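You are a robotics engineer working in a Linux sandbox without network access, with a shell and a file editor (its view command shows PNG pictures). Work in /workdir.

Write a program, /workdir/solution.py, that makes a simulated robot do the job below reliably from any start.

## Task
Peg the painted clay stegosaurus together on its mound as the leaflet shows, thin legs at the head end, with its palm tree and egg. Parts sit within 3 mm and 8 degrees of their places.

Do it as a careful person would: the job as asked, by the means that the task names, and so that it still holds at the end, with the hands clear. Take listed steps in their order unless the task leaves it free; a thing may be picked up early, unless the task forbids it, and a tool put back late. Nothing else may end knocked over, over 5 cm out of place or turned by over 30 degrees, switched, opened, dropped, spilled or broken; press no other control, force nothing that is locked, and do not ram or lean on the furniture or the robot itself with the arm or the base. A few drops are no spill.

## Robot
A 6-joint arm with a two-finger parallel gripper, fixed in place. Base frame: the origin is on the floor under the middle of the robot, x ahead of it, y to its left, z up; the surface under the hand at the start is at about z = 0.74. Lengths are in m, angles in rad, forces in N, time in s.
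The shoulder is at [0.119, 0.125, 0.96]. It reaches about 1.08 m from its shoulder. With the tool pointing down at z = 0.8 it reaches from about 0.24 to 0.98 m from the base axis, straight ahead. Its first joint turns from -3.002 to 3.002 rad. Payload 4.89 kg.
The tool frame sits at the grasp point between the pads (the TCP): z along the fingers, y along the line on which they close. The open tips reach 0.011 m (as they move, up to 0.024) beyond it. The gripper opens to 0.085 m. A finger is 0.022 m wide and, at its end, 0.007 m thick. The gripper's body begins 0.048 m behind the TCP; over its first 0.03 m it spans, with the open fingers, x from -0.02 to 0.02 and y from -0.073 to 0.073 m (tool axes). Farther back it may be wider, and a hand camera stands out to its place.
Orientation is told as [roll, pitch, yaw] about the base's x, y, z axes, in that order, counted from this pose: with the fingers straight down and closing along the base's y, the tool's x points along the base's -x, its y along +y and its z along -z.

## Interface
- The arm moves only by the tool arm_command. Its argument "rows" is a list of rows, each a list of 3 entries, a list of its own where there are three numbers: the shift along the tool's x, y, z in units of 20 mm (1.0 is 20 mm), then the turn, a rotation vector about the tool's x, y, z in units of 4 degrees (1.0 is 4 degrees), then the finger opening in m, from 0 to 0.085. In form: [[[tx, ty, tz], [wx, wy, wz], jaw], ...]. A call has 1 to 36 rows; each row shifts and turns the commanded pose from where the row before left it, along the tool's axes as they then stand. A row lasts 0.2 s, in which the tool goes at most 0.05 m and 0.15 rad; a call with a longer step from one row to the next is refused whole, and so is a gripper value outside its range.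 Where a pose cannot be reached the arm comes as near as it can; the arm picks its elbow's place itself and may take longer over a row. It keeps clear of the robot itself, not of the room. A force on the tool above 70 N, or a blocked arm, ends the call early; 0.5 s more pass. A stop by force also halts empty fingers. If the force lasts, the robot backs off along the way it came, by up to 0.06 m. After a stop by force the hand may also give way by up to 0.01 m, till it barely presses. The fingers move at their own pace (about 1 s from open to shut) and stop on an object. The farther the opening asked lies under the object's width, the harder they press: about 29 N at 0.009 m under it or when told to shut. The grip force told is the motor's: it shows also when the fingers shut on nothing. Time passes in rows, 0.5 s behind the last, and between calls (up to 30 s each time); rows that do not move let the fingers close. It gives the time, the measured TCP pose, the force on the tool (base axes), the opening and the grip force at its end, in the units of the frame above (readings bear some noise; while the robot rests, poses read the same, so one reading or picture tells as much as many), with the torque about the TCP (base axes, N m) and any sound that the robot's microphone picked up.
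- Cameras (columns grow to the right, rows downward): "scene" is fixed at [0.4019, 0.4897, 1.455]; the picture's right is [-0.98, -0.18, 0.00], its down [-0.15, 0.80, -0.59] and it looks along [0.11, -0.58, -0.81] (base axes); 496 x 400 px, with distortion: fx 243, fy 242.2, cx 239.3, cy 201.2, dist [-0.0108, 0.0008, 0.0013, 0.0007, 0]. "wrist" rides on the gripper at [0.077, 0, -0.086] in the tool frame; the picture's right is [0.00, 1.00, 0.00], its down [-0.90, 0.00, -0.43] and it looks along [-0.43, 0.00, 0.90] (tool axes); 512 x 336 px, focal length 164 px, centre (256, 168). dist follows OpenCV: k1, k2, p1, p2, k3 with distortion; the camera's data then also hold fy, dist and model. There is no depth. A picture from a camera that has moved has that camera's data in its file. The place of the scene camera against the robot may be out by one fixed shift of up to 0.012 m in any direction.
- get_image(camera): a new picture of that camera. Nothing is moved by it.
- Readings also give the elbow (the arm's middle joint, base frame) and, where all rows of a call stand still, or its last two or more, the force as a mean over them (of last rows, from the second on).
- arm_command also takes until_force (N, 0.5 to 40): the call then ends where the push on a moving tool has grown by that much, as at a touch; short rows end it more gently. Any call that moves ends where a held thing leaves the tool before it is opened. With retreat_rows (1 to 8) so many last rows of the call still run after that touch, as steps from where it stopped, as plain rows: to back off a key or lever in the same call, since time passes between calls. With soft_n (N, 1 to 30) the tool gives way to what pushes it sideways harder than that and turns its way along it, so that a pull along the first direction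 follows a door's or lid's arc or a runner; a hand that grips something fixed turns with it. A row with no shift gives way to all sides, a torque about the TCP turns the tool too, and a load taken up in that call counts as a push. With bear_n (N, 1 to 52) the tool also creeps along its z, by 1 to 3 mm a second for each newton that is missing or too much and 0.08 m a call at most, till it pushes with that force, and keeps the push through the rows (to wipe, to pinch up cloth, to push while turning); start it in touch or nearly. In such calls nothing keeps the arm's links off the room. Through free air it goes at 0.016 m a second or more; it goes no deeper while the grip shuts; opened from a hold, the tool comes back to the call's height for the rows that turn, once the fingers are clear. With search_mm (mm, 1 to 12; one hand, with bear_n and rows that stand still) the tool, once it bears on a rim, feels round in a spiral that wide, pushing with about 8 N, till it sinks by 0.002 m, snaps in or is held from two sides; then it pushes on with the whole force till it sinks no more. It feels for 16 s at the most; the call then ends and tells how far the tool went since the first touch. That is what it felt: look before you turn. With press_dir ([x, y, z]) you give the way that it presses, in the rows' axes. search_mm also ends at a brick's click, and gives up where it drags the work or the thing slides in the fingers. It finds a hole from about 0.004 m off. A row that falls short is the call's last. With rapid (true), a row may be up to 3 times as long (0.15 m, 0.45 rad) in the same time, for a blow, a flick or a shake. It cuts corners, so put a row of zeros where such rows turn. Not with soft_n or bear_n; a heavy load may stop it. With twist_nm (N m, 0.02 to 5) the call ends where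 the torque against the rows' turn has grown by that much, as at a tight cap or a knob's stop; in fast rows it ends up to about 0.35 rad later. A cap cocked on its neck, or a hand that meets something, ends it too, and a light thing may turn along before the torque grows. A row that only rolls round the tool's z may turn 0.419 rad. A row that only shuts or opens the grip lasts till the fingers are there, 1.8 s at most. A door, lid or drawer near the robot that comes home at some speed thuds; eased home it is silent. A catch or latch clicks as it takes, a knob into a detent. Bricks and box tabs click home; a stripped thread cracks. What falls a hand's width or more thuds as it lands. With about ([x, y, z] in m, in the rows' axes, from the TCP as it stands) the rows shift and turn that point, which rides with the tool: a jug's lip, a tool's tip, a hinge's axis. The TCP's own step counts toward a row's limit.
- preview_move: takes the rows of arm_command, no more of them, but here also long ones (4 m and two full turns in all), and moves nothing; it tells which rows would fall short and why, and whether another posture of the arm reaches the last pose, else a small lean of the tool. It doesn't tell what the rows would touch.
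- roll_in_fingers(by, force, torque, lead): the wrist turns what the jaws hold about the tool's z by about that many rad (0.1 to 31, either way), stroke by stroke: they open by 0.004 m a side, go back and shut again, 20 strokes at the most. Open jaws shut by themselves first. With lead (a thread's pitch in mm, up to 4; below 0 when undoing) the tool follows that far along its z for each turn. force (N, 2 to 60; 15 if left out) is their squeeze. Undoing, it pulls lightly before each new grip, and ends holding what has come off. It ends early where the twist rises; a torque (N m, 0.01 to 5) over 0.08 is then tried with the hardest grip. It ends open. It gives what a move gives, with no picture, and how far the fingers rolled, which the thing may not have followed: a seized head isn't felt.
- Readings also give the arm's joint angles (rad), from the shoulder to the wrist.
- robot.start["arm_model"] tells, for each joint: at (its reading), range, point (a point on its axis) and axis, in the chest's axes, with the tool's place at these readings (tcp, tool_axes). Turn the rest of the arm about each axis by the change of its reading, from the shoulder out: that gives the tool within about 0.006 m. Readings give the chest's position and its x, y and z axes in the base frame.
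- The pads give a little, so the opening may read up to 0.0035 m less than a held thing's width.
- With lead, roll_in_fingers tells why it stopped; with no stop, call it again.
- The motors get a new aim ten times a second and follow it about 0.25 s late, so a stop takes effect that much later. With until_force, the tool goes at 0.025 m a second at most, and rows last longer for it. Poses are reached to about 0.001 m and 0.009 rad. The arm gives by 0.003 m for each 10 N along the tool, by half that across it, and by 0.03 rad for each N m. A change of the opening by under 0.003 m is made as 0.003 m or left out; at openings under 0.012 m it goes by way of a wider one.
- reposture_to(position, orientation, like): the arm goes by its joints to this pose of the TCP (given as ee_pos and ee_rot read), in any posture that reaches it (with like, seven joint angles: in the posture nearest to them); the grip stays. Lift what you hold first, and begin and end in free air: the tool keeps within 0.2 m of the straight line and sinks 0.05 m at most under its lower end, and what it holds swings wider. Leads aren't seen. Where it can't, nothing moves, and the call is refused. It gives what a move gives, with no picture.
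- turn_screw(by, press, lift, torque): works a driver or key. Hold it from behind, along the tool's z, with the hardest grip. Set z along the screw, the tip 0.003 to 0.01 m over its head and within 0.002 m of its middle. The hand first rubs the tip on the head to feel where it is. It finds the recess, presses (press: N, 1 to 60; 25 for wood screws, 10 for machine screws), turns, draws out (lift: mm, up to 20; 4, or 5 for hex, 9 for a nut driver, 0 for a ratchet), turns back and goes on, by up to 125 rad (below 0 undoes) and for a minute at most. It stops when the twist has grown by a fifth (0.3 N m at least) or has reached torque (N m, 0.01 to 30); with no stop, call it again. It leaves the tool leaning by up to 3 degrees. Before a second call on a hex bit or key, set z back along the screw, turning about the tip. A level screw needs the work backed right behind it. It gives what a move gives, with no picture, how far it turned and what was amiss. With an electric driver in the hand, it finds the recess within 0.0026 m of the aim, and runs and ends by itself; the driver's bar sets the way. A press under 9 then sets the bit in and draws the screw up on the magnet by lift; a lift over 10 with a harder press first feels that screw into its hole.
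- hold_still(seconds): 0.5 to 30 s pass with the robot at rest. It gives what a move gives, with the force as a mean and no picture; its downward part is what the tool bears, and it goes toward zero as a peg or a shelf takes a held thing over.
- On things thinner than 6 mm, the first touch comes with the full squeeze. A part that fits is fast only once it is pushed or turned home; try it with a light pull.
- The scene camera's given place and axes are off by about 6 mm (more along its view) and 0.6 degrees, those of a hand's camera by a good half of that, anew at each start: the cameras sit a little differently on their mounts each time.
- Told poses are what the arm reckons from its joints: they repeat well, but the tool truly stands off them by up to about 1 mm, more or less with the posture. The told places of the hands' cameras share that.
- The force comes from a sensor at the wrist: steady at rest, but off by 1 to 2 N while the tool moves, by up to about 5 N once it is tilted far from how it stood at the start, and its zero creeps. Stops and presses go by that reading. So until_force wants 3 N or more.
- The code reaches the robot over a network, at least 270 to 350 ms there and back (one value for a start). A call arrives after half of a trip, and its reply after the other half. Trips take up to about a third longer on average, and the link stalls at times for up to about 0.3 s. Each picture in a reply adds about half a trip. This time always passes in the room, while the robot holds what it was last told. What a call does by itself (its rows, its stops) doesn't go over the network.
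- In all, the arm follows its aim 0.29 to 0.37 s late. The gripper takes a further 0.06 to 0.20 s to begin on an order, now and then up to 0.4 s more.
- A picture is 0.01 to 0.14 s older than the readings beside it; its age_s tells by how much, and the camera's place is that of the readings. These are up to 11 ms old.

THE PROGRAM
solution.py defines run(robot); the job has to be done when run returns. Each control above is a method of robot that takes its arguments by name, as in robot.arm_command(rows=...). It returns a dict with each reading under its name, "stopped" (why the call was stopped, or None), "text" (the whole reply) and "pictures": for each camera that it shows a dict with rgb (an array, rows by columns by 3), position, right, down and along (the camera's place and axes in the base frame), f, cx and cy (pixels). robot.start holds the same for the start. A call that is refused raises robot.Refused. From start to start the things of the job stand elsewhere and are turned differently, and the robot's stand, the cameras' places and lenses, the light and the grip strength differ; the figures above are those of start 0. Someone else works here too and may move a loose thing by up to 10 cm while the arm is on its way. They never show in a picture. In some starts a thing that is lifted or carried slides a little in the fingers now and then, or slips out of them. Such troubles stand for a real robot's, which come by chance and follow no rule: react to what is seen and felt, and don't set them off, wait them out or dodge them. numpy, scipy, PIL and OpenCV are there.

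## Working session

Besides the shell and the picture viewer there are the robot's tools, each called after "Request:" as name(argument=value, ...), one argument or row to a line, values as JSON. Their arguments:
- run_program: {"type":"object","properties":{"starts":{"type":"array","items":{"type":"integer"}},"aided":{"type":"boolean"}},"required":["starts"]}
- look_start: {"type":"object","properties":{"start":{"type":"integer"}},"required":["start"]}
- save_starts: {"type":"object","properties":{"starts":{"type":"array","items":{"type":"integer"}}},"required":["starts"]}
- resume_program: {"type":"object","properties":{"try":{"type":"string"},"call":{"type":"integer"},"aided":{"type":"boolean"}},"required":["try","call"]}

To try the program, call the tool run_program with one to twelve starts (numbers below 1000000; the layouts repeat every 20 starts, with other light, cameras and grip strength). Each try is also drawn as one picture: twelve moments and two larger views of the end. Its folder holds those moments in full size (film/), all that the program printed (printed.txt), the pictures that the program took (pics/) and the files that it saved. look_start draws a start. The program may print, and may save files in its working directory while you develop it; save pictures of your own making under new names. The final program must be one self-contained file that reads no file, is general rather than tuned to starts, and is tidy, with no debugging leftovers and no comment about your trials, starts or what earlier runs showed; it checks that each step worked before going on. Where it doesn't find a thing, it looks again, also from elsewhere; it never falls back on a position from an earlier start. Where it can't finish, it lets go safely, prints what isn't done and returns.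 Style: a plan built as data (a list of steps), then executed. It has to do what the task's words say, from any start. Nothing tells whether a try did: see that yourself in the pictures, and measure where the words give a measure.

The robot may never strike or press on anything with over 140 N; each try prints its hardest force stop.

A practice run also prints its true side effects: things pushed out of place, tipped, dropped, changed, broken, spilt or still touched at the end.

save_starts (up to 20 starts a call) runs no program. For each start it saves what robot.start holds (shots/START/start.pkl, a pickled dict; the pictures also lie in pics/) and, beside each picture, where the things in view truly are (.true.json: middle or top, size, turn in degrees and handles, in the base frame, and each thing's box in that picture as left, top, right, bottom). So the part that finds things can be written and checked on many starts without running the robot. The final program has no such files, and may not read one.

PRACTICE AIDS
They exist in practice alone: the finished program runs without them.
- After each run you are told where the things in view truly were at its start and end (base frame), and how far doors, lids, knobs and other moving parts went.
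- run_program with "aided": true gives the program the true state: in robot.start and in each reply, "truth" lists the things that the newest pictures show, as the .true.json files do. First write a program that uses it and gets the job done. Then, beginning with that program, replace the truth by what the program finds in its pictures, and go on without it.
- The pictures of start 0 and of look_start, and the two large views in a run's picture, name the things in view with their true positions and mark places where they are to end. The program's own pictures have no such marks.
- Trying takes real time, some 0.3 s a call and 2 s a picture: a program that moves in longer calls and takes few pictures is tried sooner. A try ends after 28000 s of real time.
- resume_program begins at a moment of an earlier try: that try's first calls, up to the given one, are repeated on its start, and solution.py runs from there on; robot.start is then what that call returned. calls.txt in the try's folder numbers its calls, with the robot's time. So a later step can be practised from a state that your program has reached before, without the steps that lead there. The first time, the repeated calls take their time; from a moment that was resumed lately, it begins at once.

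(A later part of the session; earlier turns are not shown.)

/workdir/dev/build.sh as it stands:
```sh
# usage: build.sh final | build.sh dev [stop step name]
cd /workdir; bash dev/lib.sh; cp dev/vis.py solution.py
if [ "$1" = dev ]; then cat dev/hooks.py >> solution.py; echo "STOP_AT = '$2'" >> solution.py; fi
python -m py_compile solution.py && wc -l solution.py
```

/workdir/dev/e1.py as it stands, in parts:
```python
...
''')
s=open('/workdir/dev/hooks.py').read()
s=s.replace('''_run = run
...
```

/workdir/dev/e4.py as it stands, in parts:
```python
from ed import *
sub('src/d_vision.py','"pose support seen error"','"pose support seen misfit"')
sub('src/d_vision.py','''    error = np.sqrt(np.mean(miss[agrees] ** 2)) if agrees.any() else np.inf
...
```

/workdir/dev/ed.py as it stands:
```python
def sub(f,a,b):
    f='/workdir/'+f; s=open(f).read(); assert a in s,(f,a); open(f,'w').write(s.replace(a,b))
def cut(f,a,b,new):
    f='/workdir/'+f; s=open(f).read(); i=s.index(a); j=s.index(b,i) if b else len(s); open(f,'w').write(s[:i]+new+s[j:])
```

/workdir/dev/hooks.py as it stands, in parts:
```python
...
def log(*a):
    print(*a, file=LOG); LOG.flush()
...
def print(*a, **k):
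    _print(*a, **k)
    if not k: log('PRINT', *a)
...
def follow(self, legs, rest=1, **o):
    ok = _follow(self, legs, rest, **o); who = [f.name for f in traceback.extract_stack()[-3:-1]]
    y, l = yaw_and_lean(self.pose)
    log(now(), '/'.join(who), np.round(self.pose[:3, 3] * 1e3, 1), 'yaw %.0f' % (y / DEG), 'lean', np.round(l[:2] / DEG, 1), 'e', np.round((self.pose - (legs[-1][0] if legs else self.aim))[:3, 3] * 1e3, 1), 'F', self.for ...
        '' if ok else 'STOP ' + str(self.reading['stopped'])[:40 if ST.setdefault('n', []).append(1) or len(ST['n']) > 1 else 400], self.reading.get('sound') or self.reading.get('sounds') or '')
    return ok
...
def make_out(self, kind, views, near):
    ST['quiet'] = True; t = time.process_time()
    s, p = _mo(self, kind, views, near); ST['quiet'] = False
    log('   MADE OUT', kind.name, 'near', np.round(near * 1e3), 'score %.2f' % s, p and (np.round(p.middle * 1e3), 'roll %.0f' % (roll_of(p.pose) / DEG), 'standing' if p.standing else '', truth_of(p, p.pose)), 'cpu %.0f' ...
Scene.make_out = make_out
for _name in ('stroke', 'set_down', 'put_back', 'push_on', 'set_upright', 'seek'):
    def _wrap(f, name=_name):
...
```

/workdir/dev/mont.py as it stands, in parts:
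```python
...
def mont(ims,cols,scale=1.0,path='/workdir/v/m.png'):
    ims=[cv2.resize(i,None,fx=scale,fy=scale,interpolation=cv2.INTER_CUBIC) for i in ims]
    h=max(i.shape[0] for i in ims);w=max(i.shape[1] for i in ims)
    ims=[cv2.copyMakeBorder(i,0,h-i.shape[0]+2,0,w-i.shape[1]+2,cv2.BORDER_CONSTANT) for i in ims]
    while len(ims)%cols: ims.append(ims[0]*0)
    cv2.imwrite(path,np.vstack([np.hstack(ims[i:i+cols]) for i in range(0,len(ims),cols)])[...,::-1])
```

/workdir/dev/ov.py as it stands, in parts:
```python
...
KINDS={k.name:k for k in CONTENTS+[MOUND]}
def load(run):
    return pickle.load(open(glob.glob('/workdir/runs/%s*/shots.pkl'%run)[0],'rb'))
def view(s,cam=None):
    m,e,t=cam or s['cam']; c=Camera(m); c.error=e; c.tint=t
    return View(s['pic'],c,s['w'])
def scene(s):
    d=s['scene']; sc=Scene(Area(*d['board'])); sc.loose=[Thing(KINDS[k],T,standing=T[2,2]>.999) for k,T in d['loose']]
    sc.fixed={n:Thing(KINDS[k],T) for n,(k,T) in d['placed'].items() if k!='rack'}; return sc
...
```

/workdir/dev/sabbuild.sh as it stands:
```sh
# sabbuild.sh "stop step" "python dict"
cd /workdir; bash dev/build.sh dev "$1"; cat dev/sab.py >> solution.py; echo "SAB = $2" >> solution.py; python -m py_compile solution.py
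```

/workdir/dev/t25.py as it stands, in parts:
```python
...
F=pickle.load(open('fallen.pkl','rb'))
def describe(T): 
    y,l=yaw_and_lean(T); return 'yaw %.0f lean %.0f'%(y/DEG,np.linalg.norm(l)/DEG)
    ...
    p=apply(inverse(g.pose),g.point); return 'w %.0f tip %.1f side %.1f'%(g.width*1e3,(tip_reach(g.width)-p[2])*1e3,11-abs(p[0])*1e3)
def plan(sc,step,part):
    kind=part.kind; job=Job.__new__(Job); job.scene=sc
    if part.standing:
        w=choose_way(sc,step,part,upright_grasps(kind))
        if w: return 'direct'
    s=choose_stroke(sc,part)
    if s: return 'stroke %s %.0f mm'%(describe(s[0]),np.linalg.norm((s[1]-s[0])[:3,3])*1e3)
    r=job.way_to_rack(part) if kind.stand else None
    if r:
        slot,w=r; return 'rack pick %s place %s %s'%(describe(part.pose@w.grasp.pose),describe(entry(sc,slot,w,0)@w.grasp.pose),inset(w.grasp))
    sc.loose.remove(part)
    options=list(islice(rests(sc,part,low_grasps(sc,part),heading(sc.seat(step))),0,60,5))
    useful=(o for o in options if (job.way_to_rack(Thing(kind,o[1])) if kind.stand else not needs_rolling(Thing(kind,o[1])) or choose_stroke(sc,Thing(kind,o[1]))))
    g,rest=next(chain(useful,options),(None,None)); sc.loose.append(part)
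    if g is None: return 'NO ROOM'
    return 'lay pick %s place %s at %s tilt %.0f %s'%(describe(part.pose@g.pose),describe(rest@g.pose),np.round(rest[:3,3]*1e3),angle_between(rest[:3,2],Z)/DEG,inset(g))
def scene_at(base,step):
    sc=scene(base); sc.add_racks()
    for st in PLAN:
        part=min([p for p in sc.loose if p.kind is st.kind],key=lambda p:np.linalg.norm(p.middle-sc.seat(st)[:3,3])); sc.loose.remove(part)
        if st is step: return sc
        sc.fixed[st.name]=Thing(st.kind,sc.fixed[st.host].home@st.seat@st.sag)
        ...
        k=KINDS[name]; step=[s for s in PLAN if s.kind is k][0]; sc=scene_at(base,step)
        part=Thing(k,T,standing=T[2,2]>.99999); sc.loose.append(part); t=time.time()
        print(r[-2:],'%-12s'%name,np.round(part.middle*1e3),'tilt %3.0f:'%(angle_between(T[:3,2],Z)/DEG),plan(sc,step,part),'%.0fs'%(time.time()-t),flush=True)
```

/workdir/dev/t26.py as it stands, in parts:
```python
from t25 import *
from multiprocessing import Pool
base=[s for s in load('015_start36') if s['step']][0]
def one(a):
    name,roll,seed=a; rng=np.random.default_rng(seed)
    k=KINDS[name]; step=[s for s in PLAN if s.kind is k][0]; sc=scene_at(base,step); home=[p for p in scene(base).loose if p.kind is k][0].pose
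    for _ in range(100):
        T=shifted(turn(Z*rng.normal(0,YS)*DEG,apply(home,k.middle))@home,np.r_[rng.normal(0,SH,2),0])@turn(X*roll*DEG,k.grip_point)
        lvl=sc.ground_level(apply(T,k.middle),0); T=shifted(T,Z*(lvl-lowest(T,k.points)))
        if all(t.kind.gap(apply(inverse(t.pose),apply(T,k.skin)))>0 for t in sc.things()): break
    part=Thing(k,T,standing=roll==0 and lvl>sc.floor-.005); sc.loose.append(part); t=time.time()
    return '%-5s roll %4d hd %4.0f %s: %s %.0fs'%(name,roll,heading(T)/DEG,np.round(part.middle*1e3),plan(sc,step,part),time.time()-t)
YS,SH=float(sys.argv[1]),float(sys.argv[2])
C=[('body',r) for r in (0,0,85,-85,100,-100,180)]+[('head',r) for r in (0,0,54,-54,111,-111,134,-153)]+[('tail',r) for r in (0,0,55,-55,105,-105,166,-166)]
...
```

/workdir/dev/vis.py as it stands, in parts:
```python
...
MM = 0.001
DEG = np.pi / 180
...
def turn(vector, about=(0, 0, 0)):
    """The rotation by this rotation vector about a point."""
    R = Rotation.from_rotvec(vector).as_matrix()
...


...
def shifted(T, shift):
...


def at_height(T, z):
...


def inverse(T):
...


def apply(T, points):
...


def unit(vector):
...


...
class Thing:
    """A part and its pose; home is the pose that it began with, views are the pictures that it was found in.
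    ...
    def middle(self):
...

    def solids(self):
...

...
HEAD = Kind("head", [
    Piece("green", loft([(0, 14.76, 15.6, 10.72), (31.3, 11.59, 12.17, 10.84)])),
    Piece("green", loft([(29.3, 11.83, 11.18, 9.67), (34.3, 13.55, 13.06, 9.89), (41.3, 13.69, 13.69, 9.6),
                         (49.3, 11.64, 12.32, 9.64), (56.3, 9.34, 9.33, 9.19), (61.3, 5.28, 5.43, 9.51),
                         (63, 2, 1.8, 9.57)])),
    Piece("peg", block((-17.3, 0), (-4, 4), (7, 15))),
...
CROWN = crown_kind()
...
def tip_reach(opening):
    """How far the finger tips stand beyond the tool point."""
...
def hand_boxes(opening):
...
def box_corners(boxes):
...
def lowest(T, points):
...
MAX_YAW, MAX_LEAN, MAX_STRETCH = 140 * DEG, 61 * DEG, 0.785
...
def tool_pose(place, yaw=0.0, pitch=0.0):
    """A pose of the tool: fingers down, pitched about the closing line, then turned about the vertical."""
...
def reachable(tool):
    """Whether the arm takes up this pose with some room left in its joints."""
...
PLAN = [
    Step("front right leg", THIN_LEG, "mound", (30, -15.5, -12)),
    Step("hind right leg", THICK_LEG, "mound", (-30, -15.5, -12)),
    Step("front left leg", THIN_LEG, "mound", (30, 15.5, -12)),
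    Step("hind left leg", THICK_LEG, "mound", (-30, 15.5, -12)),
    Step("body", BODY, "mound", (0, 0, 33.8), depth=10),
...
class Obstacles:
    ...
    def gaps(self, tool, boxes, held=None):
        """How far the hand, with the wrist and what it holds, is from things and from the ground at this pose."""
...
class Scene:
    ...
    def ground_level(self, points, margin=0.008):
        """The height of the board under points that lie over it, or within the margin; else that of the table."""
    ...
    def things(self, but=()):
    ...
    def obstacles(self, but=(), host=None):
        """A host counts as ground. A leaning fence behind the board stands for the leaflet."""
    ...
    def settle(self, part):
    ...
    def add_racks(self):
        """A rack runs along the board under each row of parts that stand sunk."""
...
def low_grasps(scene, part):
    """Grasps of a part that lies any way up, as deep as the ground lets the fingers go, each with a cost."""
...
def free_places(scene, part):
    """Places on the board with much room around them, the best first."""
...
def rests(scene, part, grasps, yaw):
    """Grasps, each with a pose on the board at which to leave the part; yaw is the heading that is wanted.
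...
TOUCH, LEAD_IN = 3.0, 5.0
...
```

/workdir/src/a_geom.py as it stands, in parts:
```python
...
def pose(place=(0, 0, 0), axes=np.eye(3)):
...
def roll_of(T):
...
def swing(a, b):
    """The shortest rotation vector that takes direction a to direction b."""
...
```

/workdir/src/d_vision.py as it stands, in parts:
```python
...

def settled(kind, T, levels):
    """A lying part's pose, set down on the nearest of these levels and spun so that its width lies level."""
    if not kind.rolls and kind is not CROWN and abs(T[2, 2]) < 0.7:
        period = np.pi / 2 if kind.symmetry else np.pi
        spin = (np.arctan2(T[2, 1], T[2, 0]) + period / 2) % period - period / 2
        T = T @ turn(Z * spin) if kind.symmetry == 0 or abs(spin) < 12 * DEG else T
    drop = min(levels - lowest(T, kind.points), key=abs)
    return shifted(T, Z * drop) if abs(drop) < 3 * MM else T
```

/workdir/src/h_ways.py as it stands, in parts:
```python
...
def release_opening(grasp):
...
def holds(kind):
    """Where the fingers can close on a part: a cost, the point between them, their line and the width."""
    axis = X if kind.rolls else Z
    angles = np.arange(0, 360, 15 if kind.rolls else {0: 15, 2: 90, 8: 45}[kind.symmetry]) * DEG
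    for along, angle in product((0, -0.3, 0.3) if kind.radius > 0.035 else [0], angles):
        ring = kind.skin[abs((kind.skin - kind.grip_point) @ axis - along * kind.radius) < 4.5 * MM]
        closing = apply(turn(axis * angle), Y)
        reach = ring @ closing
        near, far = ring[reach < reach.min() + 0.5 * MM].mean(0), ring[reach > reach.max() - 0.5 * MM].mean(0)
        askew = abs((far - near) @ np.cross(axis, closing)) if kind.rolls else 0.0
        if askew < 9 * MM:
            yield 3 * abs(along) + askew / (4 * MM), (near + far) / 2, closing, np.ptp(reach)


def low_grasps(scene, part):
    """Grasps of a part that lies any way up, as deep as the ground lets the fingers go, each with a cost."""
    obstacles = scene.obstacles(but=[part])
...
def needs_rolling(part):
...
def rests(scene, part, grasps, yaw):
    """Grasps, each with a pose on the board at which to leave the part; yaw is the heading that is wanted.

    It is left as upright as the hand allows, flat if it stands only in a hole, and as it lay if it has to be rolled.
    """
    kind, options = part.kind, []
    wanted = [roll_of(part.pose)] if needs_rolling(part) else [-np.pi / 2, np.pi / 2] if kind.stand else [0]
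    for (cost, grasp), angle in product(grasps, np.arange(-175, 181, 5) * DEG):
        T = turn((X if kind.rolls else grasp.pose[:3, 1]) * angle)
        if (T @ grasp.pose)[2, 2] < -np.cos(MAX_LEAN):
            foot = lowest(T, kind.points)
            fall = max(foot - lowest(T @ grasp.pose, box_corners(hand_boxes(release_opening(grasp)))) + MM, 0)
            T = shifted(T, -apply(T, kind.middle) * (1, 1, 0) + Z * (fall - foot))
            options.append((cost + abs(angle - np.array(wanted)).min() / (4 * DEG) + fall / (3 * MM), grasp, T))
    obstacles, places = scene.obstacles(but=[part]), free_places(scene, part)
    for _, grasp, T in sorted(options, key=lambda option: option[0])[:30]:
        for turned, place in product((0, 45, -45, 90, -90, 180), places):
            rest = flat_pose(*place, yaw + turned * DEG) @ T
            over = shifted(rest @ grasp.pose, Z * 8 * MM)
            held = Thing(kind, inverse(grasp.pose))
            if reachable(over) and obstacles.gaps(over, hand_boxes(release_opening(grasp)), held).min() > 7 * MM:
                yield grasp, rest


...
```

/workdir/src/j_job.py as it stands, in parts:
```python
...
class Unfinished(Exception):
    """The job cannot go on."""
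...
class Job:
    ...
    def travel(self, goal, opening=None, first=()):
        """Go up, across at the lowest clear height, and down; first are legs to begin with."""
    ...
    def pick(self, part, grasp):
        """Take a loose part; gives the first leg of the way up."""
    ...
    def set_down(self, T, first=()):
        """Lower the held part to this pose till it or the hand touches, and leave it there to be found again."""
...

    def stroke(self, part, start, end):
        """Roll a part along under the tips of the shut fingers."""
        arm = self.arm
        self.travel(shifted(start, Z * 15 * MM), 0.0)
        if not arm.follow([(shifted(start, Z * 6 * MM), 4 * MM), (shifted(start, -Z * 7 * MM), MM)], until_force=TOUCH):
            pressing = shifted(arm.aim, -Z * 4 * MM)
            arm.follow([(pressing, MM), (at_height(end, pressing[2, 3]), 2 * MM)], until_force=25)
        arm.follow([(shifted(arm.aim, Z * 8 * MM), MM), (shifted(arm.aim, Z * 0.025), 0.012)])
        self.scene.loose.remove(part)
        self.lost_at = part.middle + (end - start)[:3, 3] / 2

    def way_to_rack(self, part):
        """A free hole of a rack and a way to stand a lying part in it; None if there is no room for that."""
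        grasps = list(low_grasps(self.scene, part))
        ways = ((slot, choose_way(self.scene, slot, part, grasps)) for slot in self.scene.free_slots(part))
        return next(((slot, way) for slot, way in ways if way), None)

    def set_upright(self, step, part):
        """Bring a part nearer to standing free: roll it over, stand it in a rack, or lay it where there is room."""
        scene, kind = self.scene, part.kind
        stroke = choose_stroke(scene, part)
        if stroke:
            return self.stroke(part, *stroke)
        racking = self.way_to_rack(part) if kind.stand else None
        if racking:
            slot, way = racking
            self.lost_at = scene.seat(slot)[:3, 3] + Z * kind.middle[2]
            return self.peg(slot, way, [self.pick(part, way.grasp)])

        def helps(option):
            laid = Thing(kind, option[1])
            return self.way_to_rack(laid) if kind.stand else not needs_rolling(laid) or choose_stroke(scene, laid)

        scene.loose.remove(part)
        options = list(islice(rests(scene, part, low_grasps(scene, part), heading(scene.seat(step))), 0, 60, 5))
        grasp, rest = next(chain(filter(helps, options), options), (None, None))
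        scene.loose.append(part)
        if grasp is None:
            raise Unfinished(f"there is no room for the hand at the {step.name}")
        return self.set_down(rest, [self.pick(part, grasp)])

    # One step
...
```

```bash
cd /workdir; cat > dev/rec.sh <<'E'
# rec.sh RUN : recovery digest
for d in /workdir/runs/$1*; do echo "--- $d"; grep -E "MADE OUT|>> [^S]|>> S[^E]|SET_DOWN|PRINT|DROPPED|STOP|Trace|Error" $d/log.txt | sed 's/  */ /g; s/stopped in row/row/; s/the force on the tool/force/; s/array//; s/true-believed/err/; s/near \[[^]]*\]//' | grep -v -e "advance/feel" -e "Not done" -e "slipped out" -e "g/stroke" -e "g/set_down" -e "dev stop"| cut -c1-${2:-170}; done
E
bash dev/rec.sh 020; grep -h "stroke" runs/020*/log.txt | sed 's/  */ /g' | cut -c1-130 | head -16
```

```text
--- /workdir/runs/020_start2
DROPPED head
 MADE OUT head  score 0.90 (([653., 326., 765.]), 'roll -124', '', 'head err [-0.7 -0.1 -1. ] yaw -81.0 (98.2) tilt 119 (124.2)') cpu 7
PRINT Stopped: there is no room for the hand at the head.
--- /workdir/runs/020_start5
DROPPED head
 MADE OUT head  score 0.87 (([649., 361., 765.]), 'roll 152', '', 'head err [-0.2 0.3 -1.7] yaw -88.0 (91.5) tilt 153 (152.1)') cpu 7
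 >> STROKE cpu 27
 MADE OUT head  score 0.93 (([633., 360., 767.]), 'roll 82', '', 'head err [ 0.1 -0. -1. ] yaw -95.0 (85.6) tilt 84 (82.2)') cpu 7
 >> STROKE cpu 34
 MADE OUT head  score 0.98 (([611., 362., 765.]), 'roll -0', 'standing', 'head err [-0.6 0.4 -0.4] yaw -94.0 (86.3) tilt 0 (0.0)') cpu 8
DROPPED tail
 MADE OUT tail  score 0.95 (([731., 341., 763.]), 'roll -164', '', 'tail err [-0.1 -0.7 -1.6] yaw -114.0 (66.1) tilt 166 (163.0)') cpu 7
 >> STROKE cpu 51
 MADE OUT tail  score 0.87 (([742., 336., 764.]), 'roll -101', '', 'tail err [-0.4 -0.6 -1. ] yaw -120.0 (60.2) tilt 97 (100.5)') cpu 6
 >> STROKE cpu 57
 MADE OUT tail  score 1.01 (([764., 324., 765.]), 'roll -0', 'standing', 'tail err [-1. -0.7 -1.3] yaw -122.0 (58.4) tilt 0 (0.0)') cpu 6
--- /workdir/runs/020_start6
 234.7 attempt/peg [592.2 378.5 852.3] yaw 92 lean [-7.9 -4.4] e [-11.4 12.3 0.2] F [0. 0.5 0.5] w 15.6 STOP row 9: the held thing left th 
DROPPED head
 MADE OUT head  score 0.96 (([591., 405., 765.]), 'roll -0', 'standing', 'head err [-0.8 -0.4 0. ] yaw -102.0 (78.2) tilt 0 (0.0)') cpu 8
DROPPED tail
 MADE OUT tail  score 0.00 None cpu 0
 MADE OUT tail  score 0.96 (([621., 429., 762.]), 'roll 143', '', 'tail err [-1.3 -1.1 -0.9] yaw -98.0 (82.5) tilt 147 (142.4)') cpu 7
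 >> STROKE cpu 35
 MADE OUT tail  score 0.94 (([614., 432., 764.]), 'roll 103', '', 'tail err [-0.7 -0.5 -1.4] yaw -95.0 (84.8) tilt 105 (103.1)') cpu 7
 >> STROKE cpu 42
 MADE OUT tail  score 1.01 (([588., 434., 765.]), 'roll -0', 'standing', 'tail err [-0.7 -1.2 -0.9] yaw -93.0 (86.6) tilt 0 (0.0)') cpu 6
--- /workdir/runs/020_start7
DROPPED body
 MADE OUT body  score 1.01 (([807., 345., 781.]), 'roll 0', 'standing', 'body err [ 0.5 -0.4 -1.1] yaw -100.0 (80.3) tilt 0 (0.0)') cpu 9
DROPPED head
 MADE OUT head  score 0.94 (([647., 305., 764.]), 'roll -149', '', 'head err [-0.3 -0.3 -1.4] yaw -86.0 (93.8) tilt 167 (149.2)') cpu 8
 >> SET_DOWN cpu 39
 MADE OUT head  score 0.95 (([760., 442., 765.]), 'roll -146', '', 'head err [ 0.4 0.1 -1.7] yaw -89.0 (91.6) tilt 168 (145.8)') cpu 7
 >> STROKE cpu 47
 MADE OUT head  score 0.93 (([776., 442., 767.]), 'roll -98', '', 'head err [-0.7 -0.1 -1.6] yaw -85.0 (94.3) tilt 97 (98.1)') cpu 7
 >> STROKE cpu 54
 MADE OUT head  score 0.97 (([803., 444., 766.]), 'roll 0', 'standing', 'head err [-0.1 0.1 -0.6] yaw -81.0 (99.2) tilt 0 (0.0)') cpu 7
DROPPED tail
 MADE OUT tail  score 1.02 (([775., 358., 765.]), 'roll -0', 'standing', 'tail err [-1. -0.9 -1.5] yaw -111.0 (68.7) tilt 0 (0.0)') cpu 7
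 270.8 stroke/travel [656.4 364.1 814.8] yaw 2 lean [-0.1 -0. ] e [ 0.6 -1. -3.7] F [-0.3 -0.5 0.5] w 0.0 
 274.0 g/stroke [656.3 364.3 801.8] yaw 2 lean [-0.1 0.1] e [ 0.5 -0.8 5.3] F [-0.7 -0.3 0.1] w 0.0 STOP stopped in row 12: the fo
 279.8 g/stroke [624.7 363.9 801.1] yaw 2 lean [ 0. -0.4] e [ 0.6 -0.3 3.3] F [-0.9 -1.4 8.4] w 0.0 
 283.3 g/stroke [623.9 364. 822.8] yaw 2 lean [-0. -0.1] e [-0.2 -0.2 0. ] F [ 0. 0. -0.5] w 0.0 
 306.7 stroke/travel [638.5 363.3 818.6] yaw -4 lean [ 0.1 -0.2] e [-0. -0.5 0.4] F [-0.3 -0.7 0.7] w 0.0 
 310.7 g/stroke [638.9 363.4 801.3] yaw -4 lean [ 0.1 -0.1] e [ 0.4 -0.4 5.1] F [-0.4 -0.3 1.2] w 0.0 STOP stopped in row 16: the 
 316.5 g/stroke [606. 367. 799.9] yaw -5 lean [ 0.2 -0.2] e [-0.8 0.8 2.6] F [-2.2 -0.1 6.3] w 0.0 
 320.1 g/stroke [606.4 366.3 821.5] yaw -5 lean [ 0.1 -0.1] e [-0.4 0.1 -0.8] F [ 0.2 -0.1 0. ] w 0.0 
 438.9 stroke/travel [725.5 349.3 816.7] yaw -24 lean [-0.3 0.1] e [-1.8 -0.2 -1.4] F [ 0.5 -0.4 0.8] w 0.0 
 442.9 g/stroke [725.7 349.5 799.6] yaw -24 lean [-0.3 0.1] e [-1.6 -0. 3.5] F [ 0.5 -0.9 0.5] w 0.0 STOP stopped in row 16: the f
 448.7 g/stroke [756.9 334.7 800.6] yaw -24 lean [ 0.3 -0.3] e [ 0.5 -1.9 5. ] F [-2.2 -2.6 9.1] w 0.0 
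 452.3 g/stroke [756.9 335.6 820.2] yaw -24 lean [ 0.3 -0.3] e [ 0.5 -1. -0.4] F [ 0.1 -0.7 -1.2] w 0.0 
 475.0 stroke/travel [742.1 342.3 815.7] yaw -29 lean [ 0.2 -0.1] e [ 0.3 -1.4 -1.1] F [ 0.1 -0.7 0.5] w 0.0 
 478.6 g/stroke [742.3 342.5 800.8] yaw -29 lean [ 0.2 -0.1] e [ 0.5 -1.2 6. ] F [0. 0.1 0.7] w 0.0 STOP stopped in row 14: the fo
 484.2 g/stroke [769.7 327.7 800.8] yaw -30 lean [ 0.3 -0.2] e [ 0.3 -0.3 4. ] F [ 0.2 -0.6 7.7] w 0.0 
 487.8 g/stroke [768.6 327.4 821.2] yaw -30 lean [ 0.1 -0.1] e [-0.8 -0.6 -0.6] F [-0.4 0.6 -0.7] w 0.0 
```

```bash
cd /workdir/dev; python - <<'E'
from ed import *
s=open('/workdir/src/h_ways.py').read()
s+='''

def choose_shove(scene, part):
    """Where the shut fingers begin and end a push that takes a hemmed-in part to more room; None if none does."""
    kind, foot = part.kind, lowest(part.pose, part.kind.points)
    others, everything = scene.obstacles(but=[part]), scene.obstacles()
    points = np.vstack([others.points, others.ground_points])
    points, skin = points[points[:, 2] > foot + 2 * MM], apply(part.pose, kind.skin) - part.middle

    def crowd(shift):
        return np.exp(-np.linalg.norm((points - part.middle - shift)[:, :2], axis=1) / 0.02).sum()

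    def gap(shift):
        return kind.gap(apply(inverse(part.pose), points - shift))

    shifts = [apply(turn(Z * angle * DEG), X * length) for angle in range(0, 360, 15) for length in (0.025, 0.05)]
    for shift in sorted(shifts, key=crowd):
        way, shares = unit(shift), np.linspace(0, 1, 6)
        if (crowd(shift) > 0.9 * crowd(0) or min(gap(shift * share) for share in shares) < min(gap(0), 0) - MM
                or np.ptp(scene.ground_level(np.array([part.middle, part.middle + shift]), -kind.radius)) > 0):
            continue
        back = (skin @ way)[abs(skin @ np.cross(Z, way)) < 11 * MM].min()
        for quarter, behind in product((np.pi / 2, 0), np.array([11, 14, 18]) * MM):
            yaw = (np.arctan2(way[1], way[0]) + quarter + np.pi / 2) % np.pi - np.pi / 2
            start = at_height(tool_pose(part.middle + way * (back - behind), yaw), foot + tip_reach(0) + 3 * MM)
            tools = [shifted(start, (shift + way * (behind - 9 * MM)) * share) for share in shares]
            if everything.gaps(start, hand_boxes(0)).min() > 1.5 * MM and all(
                    reachable(tool) and others.gaps(tool, hand_boxes(0)).min() > MM for tool in tools):
                return start, tools[-1]
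    return None
'''
open('/workdir/src/h_ways.py','w').write(s)
cut('src/j_job.py','    def stroke(','    def way_to_rack','''    def sweep(self, part, start, end, press, force):
        """Move a part with the shut fingers: they come down till they touch, press this much, and go to the end."""
        arm = self.arm
        self.travel(shifted(start, Z * 0.02), 0.0)
        arm.follow([(shifted(start, Z * 6 * MM), 4 * MM), (shifted(start, -Z * 5 * MM), MM)], until_force=TOUCH)
        level = shifted(arm.aim, -Z * press)
        arm.follow([(level, MM), (at_height(end, level[2, 3]), 2 * MM)], until_force=force)
        arm.follow([(shifted(arm.aim, Z * 8 * MM), MM), (shifted(arm.aim, Z * 0.03), 0.012)])
        self.scene.loose.remove(part)
        self.lost_at = part.middle + (end - start)[:3, 3] / 2

''')
sub('src/j_job.py','return self.stroke(part, *stroke)','return self.sweep(part, *stroke, press=4 * MM, force=25)')
sub('src/j_job.py','''        if grasp is None:
            raise Unfinished(f"there is no room for the hand at the {step.name}")
        return self.set_down(rest, [self.pick(part, grasp)])
''','''        if grasp:
            return self.set_down(rest, [self.pick(part, grasp)])
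        shove = choose_shove(scene, part)
        if shove:
            return self.sweep(part, *shove, press=-1.5 * MM, force=TOUCH + 1)
        raise Unfinished(f"there is no room for the hand at the {step.name}")
''')
sub('dev/hooks.py',"('stroke', ","('sweep', ")
sub('dev/t25.py',"    if g is None: return 'NO ROOM'","""    if g is None:
        s=choose_shove(sc,part)
        if not s: return 'NO ROOM'
        d=(s[1]-s[0])[:3,3]; part.pose=shifted(part.pose,d*(1-.003/np.linalg.norm(d))); return 'shove %s %s -> '%(np.round(d[:2]*1e3),describe(s[0]))+(plan(sc,step,part,depth+1) if depth<2 else '')""")
sub('dev/t25.py',"def plan(sc,step,part):","def plan(sc,step,part,depth=0):")
sub('dev/t25.py',"        part=Thing(k,T,standing","        if min(t.kind.gap(apply(inverse(t.pose),apply(T,k.skin))) for t in sc.things())<-.003: continue\n        part=Thing(k,T,standing")
sub('dev/rec.sh','g/stroke','g/sweep')
E
bash lib.sh; export OMP_NUM_THREADS=1; cat > t27.py <<'E'
from t25 import *
S=load('020_start2'); s=S[-1]; sc=scene(s); sc.add_racks(); V=[view(x) for x in S[-3:]]
sco,p=sc.make_out(HEAD,V,np.array([.653,.326,.765])); sc.loose.append(p); t=time.time(); print(plan(sc,PLAN[5],p),time.time()-t)
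E
(python t27.py;  timeout 500 python t25.py 28 ) > /tmp/a.txt 2>&1 & timeout 560 python t25.py 13 33 2>&1 | grep -e shove -e ROOM -e Err; wait; grep -e shove -e ROOM -e Err /tmp/a.txt
```

```text
13 palm trunk   [900. -23. 750.] tilt  92: NO ROOM 22s
13 thick leg    [613.  76. 766.] tilt  93: NO ROOM 16s
13 egg          [722. 123. 783.] tilt  81: NO ROOM 24s
13 yellow plate [620. 115. 760.] tilt  81: NO ROOM 2s
13 tail spike   [687. -36. 759.] tilt  90: NO ROOM 33s
33 thick leg    [649.  95. 765.] tilt  93: shove [  0. -52.] yaw 0 lean 0 -> NO ROOM 35s
33 red plate    [843.  22. 754.] tilt  61: NO ROOM 3s
33 egg          [729. -35. 762.] tilt  98: NO ROOM 15s
33 tail spike   [701. -38. 758.] tilt  93: NO ROOM 39s
shove [-15.  57.] yaw 15 lean 0 -> lay pick yaw 99 lean 19 place yaw 90 lean 20 at [778. 306. 774.] tilt 125 w 25 tip 2.7 side 11.0 5.385384798049927
28 red plate    [642. -14. 756.] tilt  82: NO ROOM 2s
28 yellow plate [702. 132. 781.] tilt  76: NO ROOM 11s
```

```bash
cd /workdir/dev; export OMP_NUM_THREADS=1; cat > t28.py <<'E'
from t25 import *
import matplotlib; matplotlib.use('Agg'); import matplotlib.pyplot as plt
E
python -c "import matplotlib" 2>&1; cat > t28.py <<'E'
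from t25 import *
ims=[]
for r,name in [('13','thick leg'),('13','yellow plate'),('13','tail spike'),('33','thick leg'),('33','red plate'),('33','egg'),('28','red plate'),('28','yellow plate')]:
    r='014_start'+r; base=[s for s in load(r) if s['step']][0]; T=[T for n,T in F[r] if n==name][0]
    k=KINDS[name]; step=[s for s in PLAN if s.kind is k][0]; sc=scene_at(base,step); part=Thing(k,T); sc.loose.append(part)
    im=np.full((300,300,3),255,np.uint8)
    for t in sorted(sc.things(),key=lambda t:t.middle[2]):
        for p in t.solids():
            uv=(p-part.middle)[:,:2]*[1500,-1500]+150; c=(255,0,0) if t is part else (int(220-(p[:,2].max()-.75)*1500),)*3
            cv2.fillConvexPoly(im,cv2.convexHull(uv.astype(np.int32)),c)
    ims.append(im); t0=time.time(); G=list(low_grasps(sc,part)); t1=time.time()
    print(r,name,'foot %.1f'%((lowest(T,k.points)-sc.floor)*1e3),len(G),'%.0fs'%(t1-t0),len(free_places(sc,part)),len(list(islice(rests(sc,part,G,np.pi/2),5))),'%.0fs'%(time.time()-t1))
mont(ims,4,1,'/workdir/v/a.png')
E
python t28.py
```

```text
Traceback (most recent call last):
  File "<string>", line 1, in <module>
    import matplotlib
ModuleNotFoundError: No module named 'matplotlib'
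014_start13 thick leg foot 0.0 0 7s 12 0 0s
014_start13 yellow plate foot 0.0 0 1s 12 0 0s
014_start13 tail spike foot 0.0 0 17s 12 0 0s
014_start33 thick leg foot 0.0 0 10s 12 0 0s
014_start33 red plate foot -12.0 0 2s 12 0 0s
014_start33 egg foot 0.0 0 8s 12 0 0s
014_start28 red plate foot -3.2 0 1s 12 0 0s
014_start28 yellow plate foot 20.0 0 4s 12 0 0s
```

View /workdir/v/a.png

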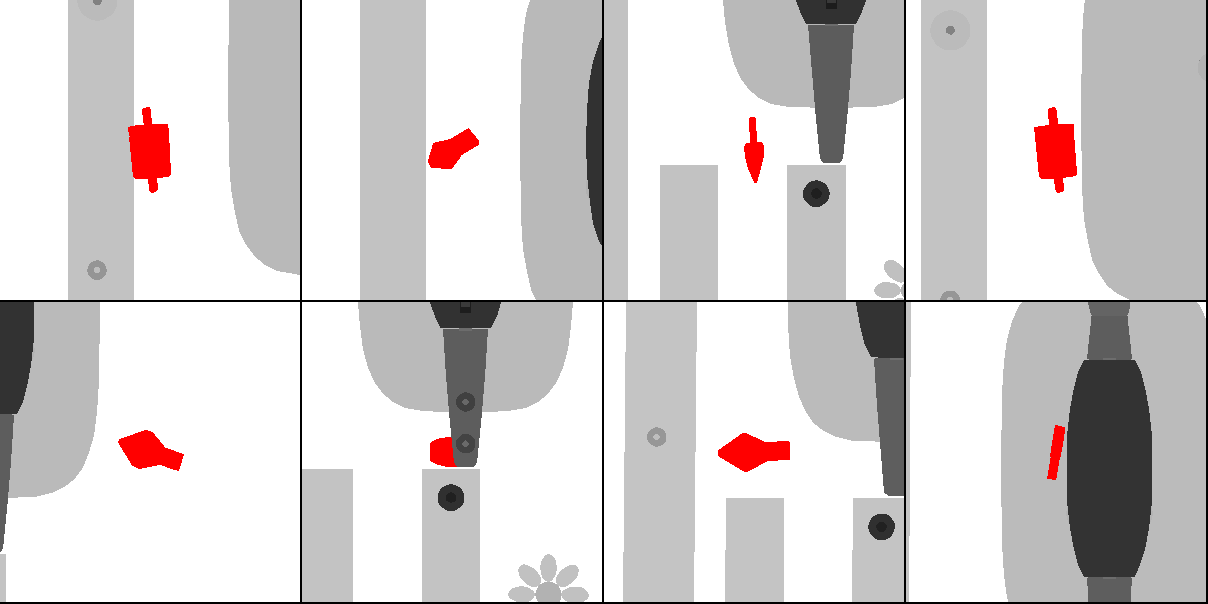

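```bash
cd /workdir/dev; python - <<'E'
from ed import *
sub('src/h_ways.py','''            yield 3 * abs(along) + askew / (4 * MM), (near + far) / 2, closing, np.ptp(reach)
''','''            yield 3 * abs(along) + askew / (4 * MM), (near + far) / 2, closing, np.ptp(reach)
    if kind.stand and kind.radius < 0.035:
        for closing in (Z, -Z):
            yield 8, kind.middle, closing, np.ptp(kind.points[:, 2])
''')
cut('src/h_ways.py','    wanted = [roll_of','    obstacles, places =','''    wanted = roll_of(part.pose) if needs_rolling(part) else 0.0
    for (cost, grasp), angle in product(grasps, np.arange(-175, 181, 5) * DEG):
        closing = grasp.pose[:3, 1]
        T = turn(X * angle) if kind.rolls else turn(swing(closing, X)) @ turn(closing * angle)
        steepness = -(T @ grasp.pose)[2, 2]
        if steepness > np.cos(MAX_LEAN):
            foot, middle = lowest(T, kind.points), apply(T, kind.middle)
            fall = max(foot - lowest(T @ grasp.pose, box_corners(hand_boxes(release_opening(grasp)))) + MM, 0)
            miss = (middle[2] - foot) / (0.5 * MM) if kind.stand else abs(angle - wanted) / (4 * DEG)
            T = shifted(T, -middle * (1, 1, 0) + Z * (fall - foot))
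            options.append((cost + miss + fall / (3 * MM) - steepness, grasp, T))
''')
cut('src/d_vision.py','def settled(',None,'''def settled(kind, T, levels):
    """A lying part's pose, set down on the nearest of these levels, and made level where it nearly is."""
    poses = [T]
    if not kind.rolls and kind is not CROWN and abs(T[2, 2]) < 0.7:
        period = np.pi / 2 if kind.symmetry else np.pi
        spin = (np.arctan2(T[2, 1], T[2, 0]) + period / 2) % period - period / 2
        T = T @ turn(Z * spin) if kind.symmetry == 0 or abs(spin) < 12 * DEG else T
        flat = turn(swing(T[:3, 2], unit(T[:3, 2] * (1, 1, 0))), apply(T, kind.middle)) @ T
        poses = [flat, T] if abs(T[2, 2]) < 0.27 and (kind.symmetry == 0 or abs(T[2, 1]) > 0.9) else [T]
    for T in poses:
        drop = min(levels - lowest(T, kind.points), key=abs)
        if abs(drop) < 3 * MM:
            return shifted(T, Z * drop)
    return T
''')
sub('dev/t25.py',"; sc.loose.append(part); t=time.time()","; sc.settle(part); sc.loose.append(part); t=time.time()")
E
grep -n "def swing" -A6 ../src/a_geom.py >/dev/null
bash lib.sh; export OMP_NUM_THREADS=1; (timeout 560 python t25.py 28 ) > /tmp/a.txt 2>&1 & timeout 570 python t25.py 13 33 2>&1 | grep -v -e head -e "tail  "; wait; grep -v -e head -e "tail  " /tmp/a.txt
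```

```text
13 palm crown   [790. -14. 768.] tilt  24: lay pick yaw 136 lean 17 place yaw 0 lean 7 at [615. 327. 753.] tilt 0 w 53 tip 6.0 side 11.0 10s
13 palm trunk   [900. -23. 749.] tilt  92: NO ROOM 21s
13 thick leg    [613.  76. 766.] tilt  93: lay pick yaw 5 lean 20 place yaw 0 lean 0 at [645. 295. 766.] tilt 90 w 56 tip 4.0 side 7.0 24s
13 red plate    [655.   4. 756.] tilt  88: rack pick yaw -101 lean 60 place yaw -1 lean 30 w 25 tip 1.5 side 1.5 6s
13 thin leg     [647. 135. 782.] tilt   0: direct 1s
13 egg          [722. 123. 782.] tilt  81: NO ROOM 36s
13 yellow plate [620. 115. 760.] tilt  81: NO ROOM 7s
13 tail spike   [687. -36. 759.] tilt  90: NO ROOM 40s
33 palm crown   [798. -65. 765.] tilt 157: lay pick yaw -23 lean 10 place yaw -0 lean 58 at [620. 327. 780.] tilt 95 w 53 tip 4.0 side 11.0 6s
33 palm trunk   [824.  -7. 761.] tilt  91: lay pick yaw 8 lean 5 place yaw -0 lean 5 at [577. 357. 761.] tilt 90 w 15 tip 6.0 side 11.0 30s
33 thick leg    [649.  95. 765.] tilt  93: lay pick yaw 5 lean 0 place yaw -0 lean 5 at [637. 475. 765.] tilt 90 w 56 tip 6.0 side 11.0 25s
33 red plate    [843.  22. 754.] tilt  61: NO ROOM 5s
33 thin leg     [699. 142. 800.] tilt   1: rack pick yaw -7 lean 0 place yaw -7 lean 1 w 19 tip 6.0 side 11.0 3s
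33 egg          [729. -35. 762.] tilt  98: lay pick yaw -92 lean 55 place yaw -0 lean 5 at [577. 313. 762.] tilt 90 w 28 tip 1.5 side 1.5 59s
33 yellow plate [699. 111. 782.] tilt  75: rack pick yaw 7 lean 40 place yaw 90 lean 35 w 6 tip 4.0 side 11.0 6s
33 tail spike   [701. -38. 758.] tilt  93: NO ROOM 40s
28 palm crown   [787. -45. 765.] tilt   3: lay pick yaw -45 lean 2 place yaw -0 lean 3 at [616. 328. 752.] tilt 0 w 53 tip 6.0 side 11.0 9s
28 palm trunk   [667. -15. 765.] tilt  84: rack pick yaw -17 lean 50 place yaw -17 lean 34 w 14 tip 6.0 side 11.0 11s
28 thick leg    [646. 151. 765.] tilt  88: rack pick yaw 129 lean 38 place yaw -1 lean 55 w 25 tip 4.0 side 4.0 11s
28 red plate    [642. -14. 758.] tilt  82: lay pick yaw 93 lean 20 place yaw -0 lean 36 at [616. 304. 757.] tilt 90 w 47 tip 4.0 side 4.0 8s
28 thin leg     [675. 262. 762.] tilt  84: rack pick yaw -37 lean 45 place yaw -13 lean 45 w 19 tip 4.0 side 4.0 8s
28 egg          [733. -81. 780.] tilt   7: rack pick yaw -82 lean 21 place yaw -84 lean 20 w 19 tip 4.0 side 11.0 24s
28 yellow plate [702. 132. 781.] tilt  76: NO ROOM 15s
28 tail spike   [646.  23. 758.] tilt 104: lay pick yaw -93 lean 55 place yaw -45 lean 55 at [662. 402. 758.] tilt 90 w 12 tip 2.7 side 2.7 43s
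```

```bash
cd /workdir/dev
mkdir -p src_021; cp ../src/* src_021/; bash sabbuild.sh "" "{8:{'front right leg':(0,0,60,.1),'palm crown':(0,0,70,0)}, 10:{'red plate':(0,0,70,0.1)}, 11:{'front yellow plate':(0,0,70,0),'hind left leg':(0,0,65,0)}, 12:{'inner tail spike':(0,0,60,0)}, 13:{'egg':(0,0,60,0.05),'hind right leg':(10,0,70,0)}, 14:{'palm trunk':(0,0,60,0)}, 2:{'head':(-55,20,70,0)}}"
```

```text
2140 solution.py
```

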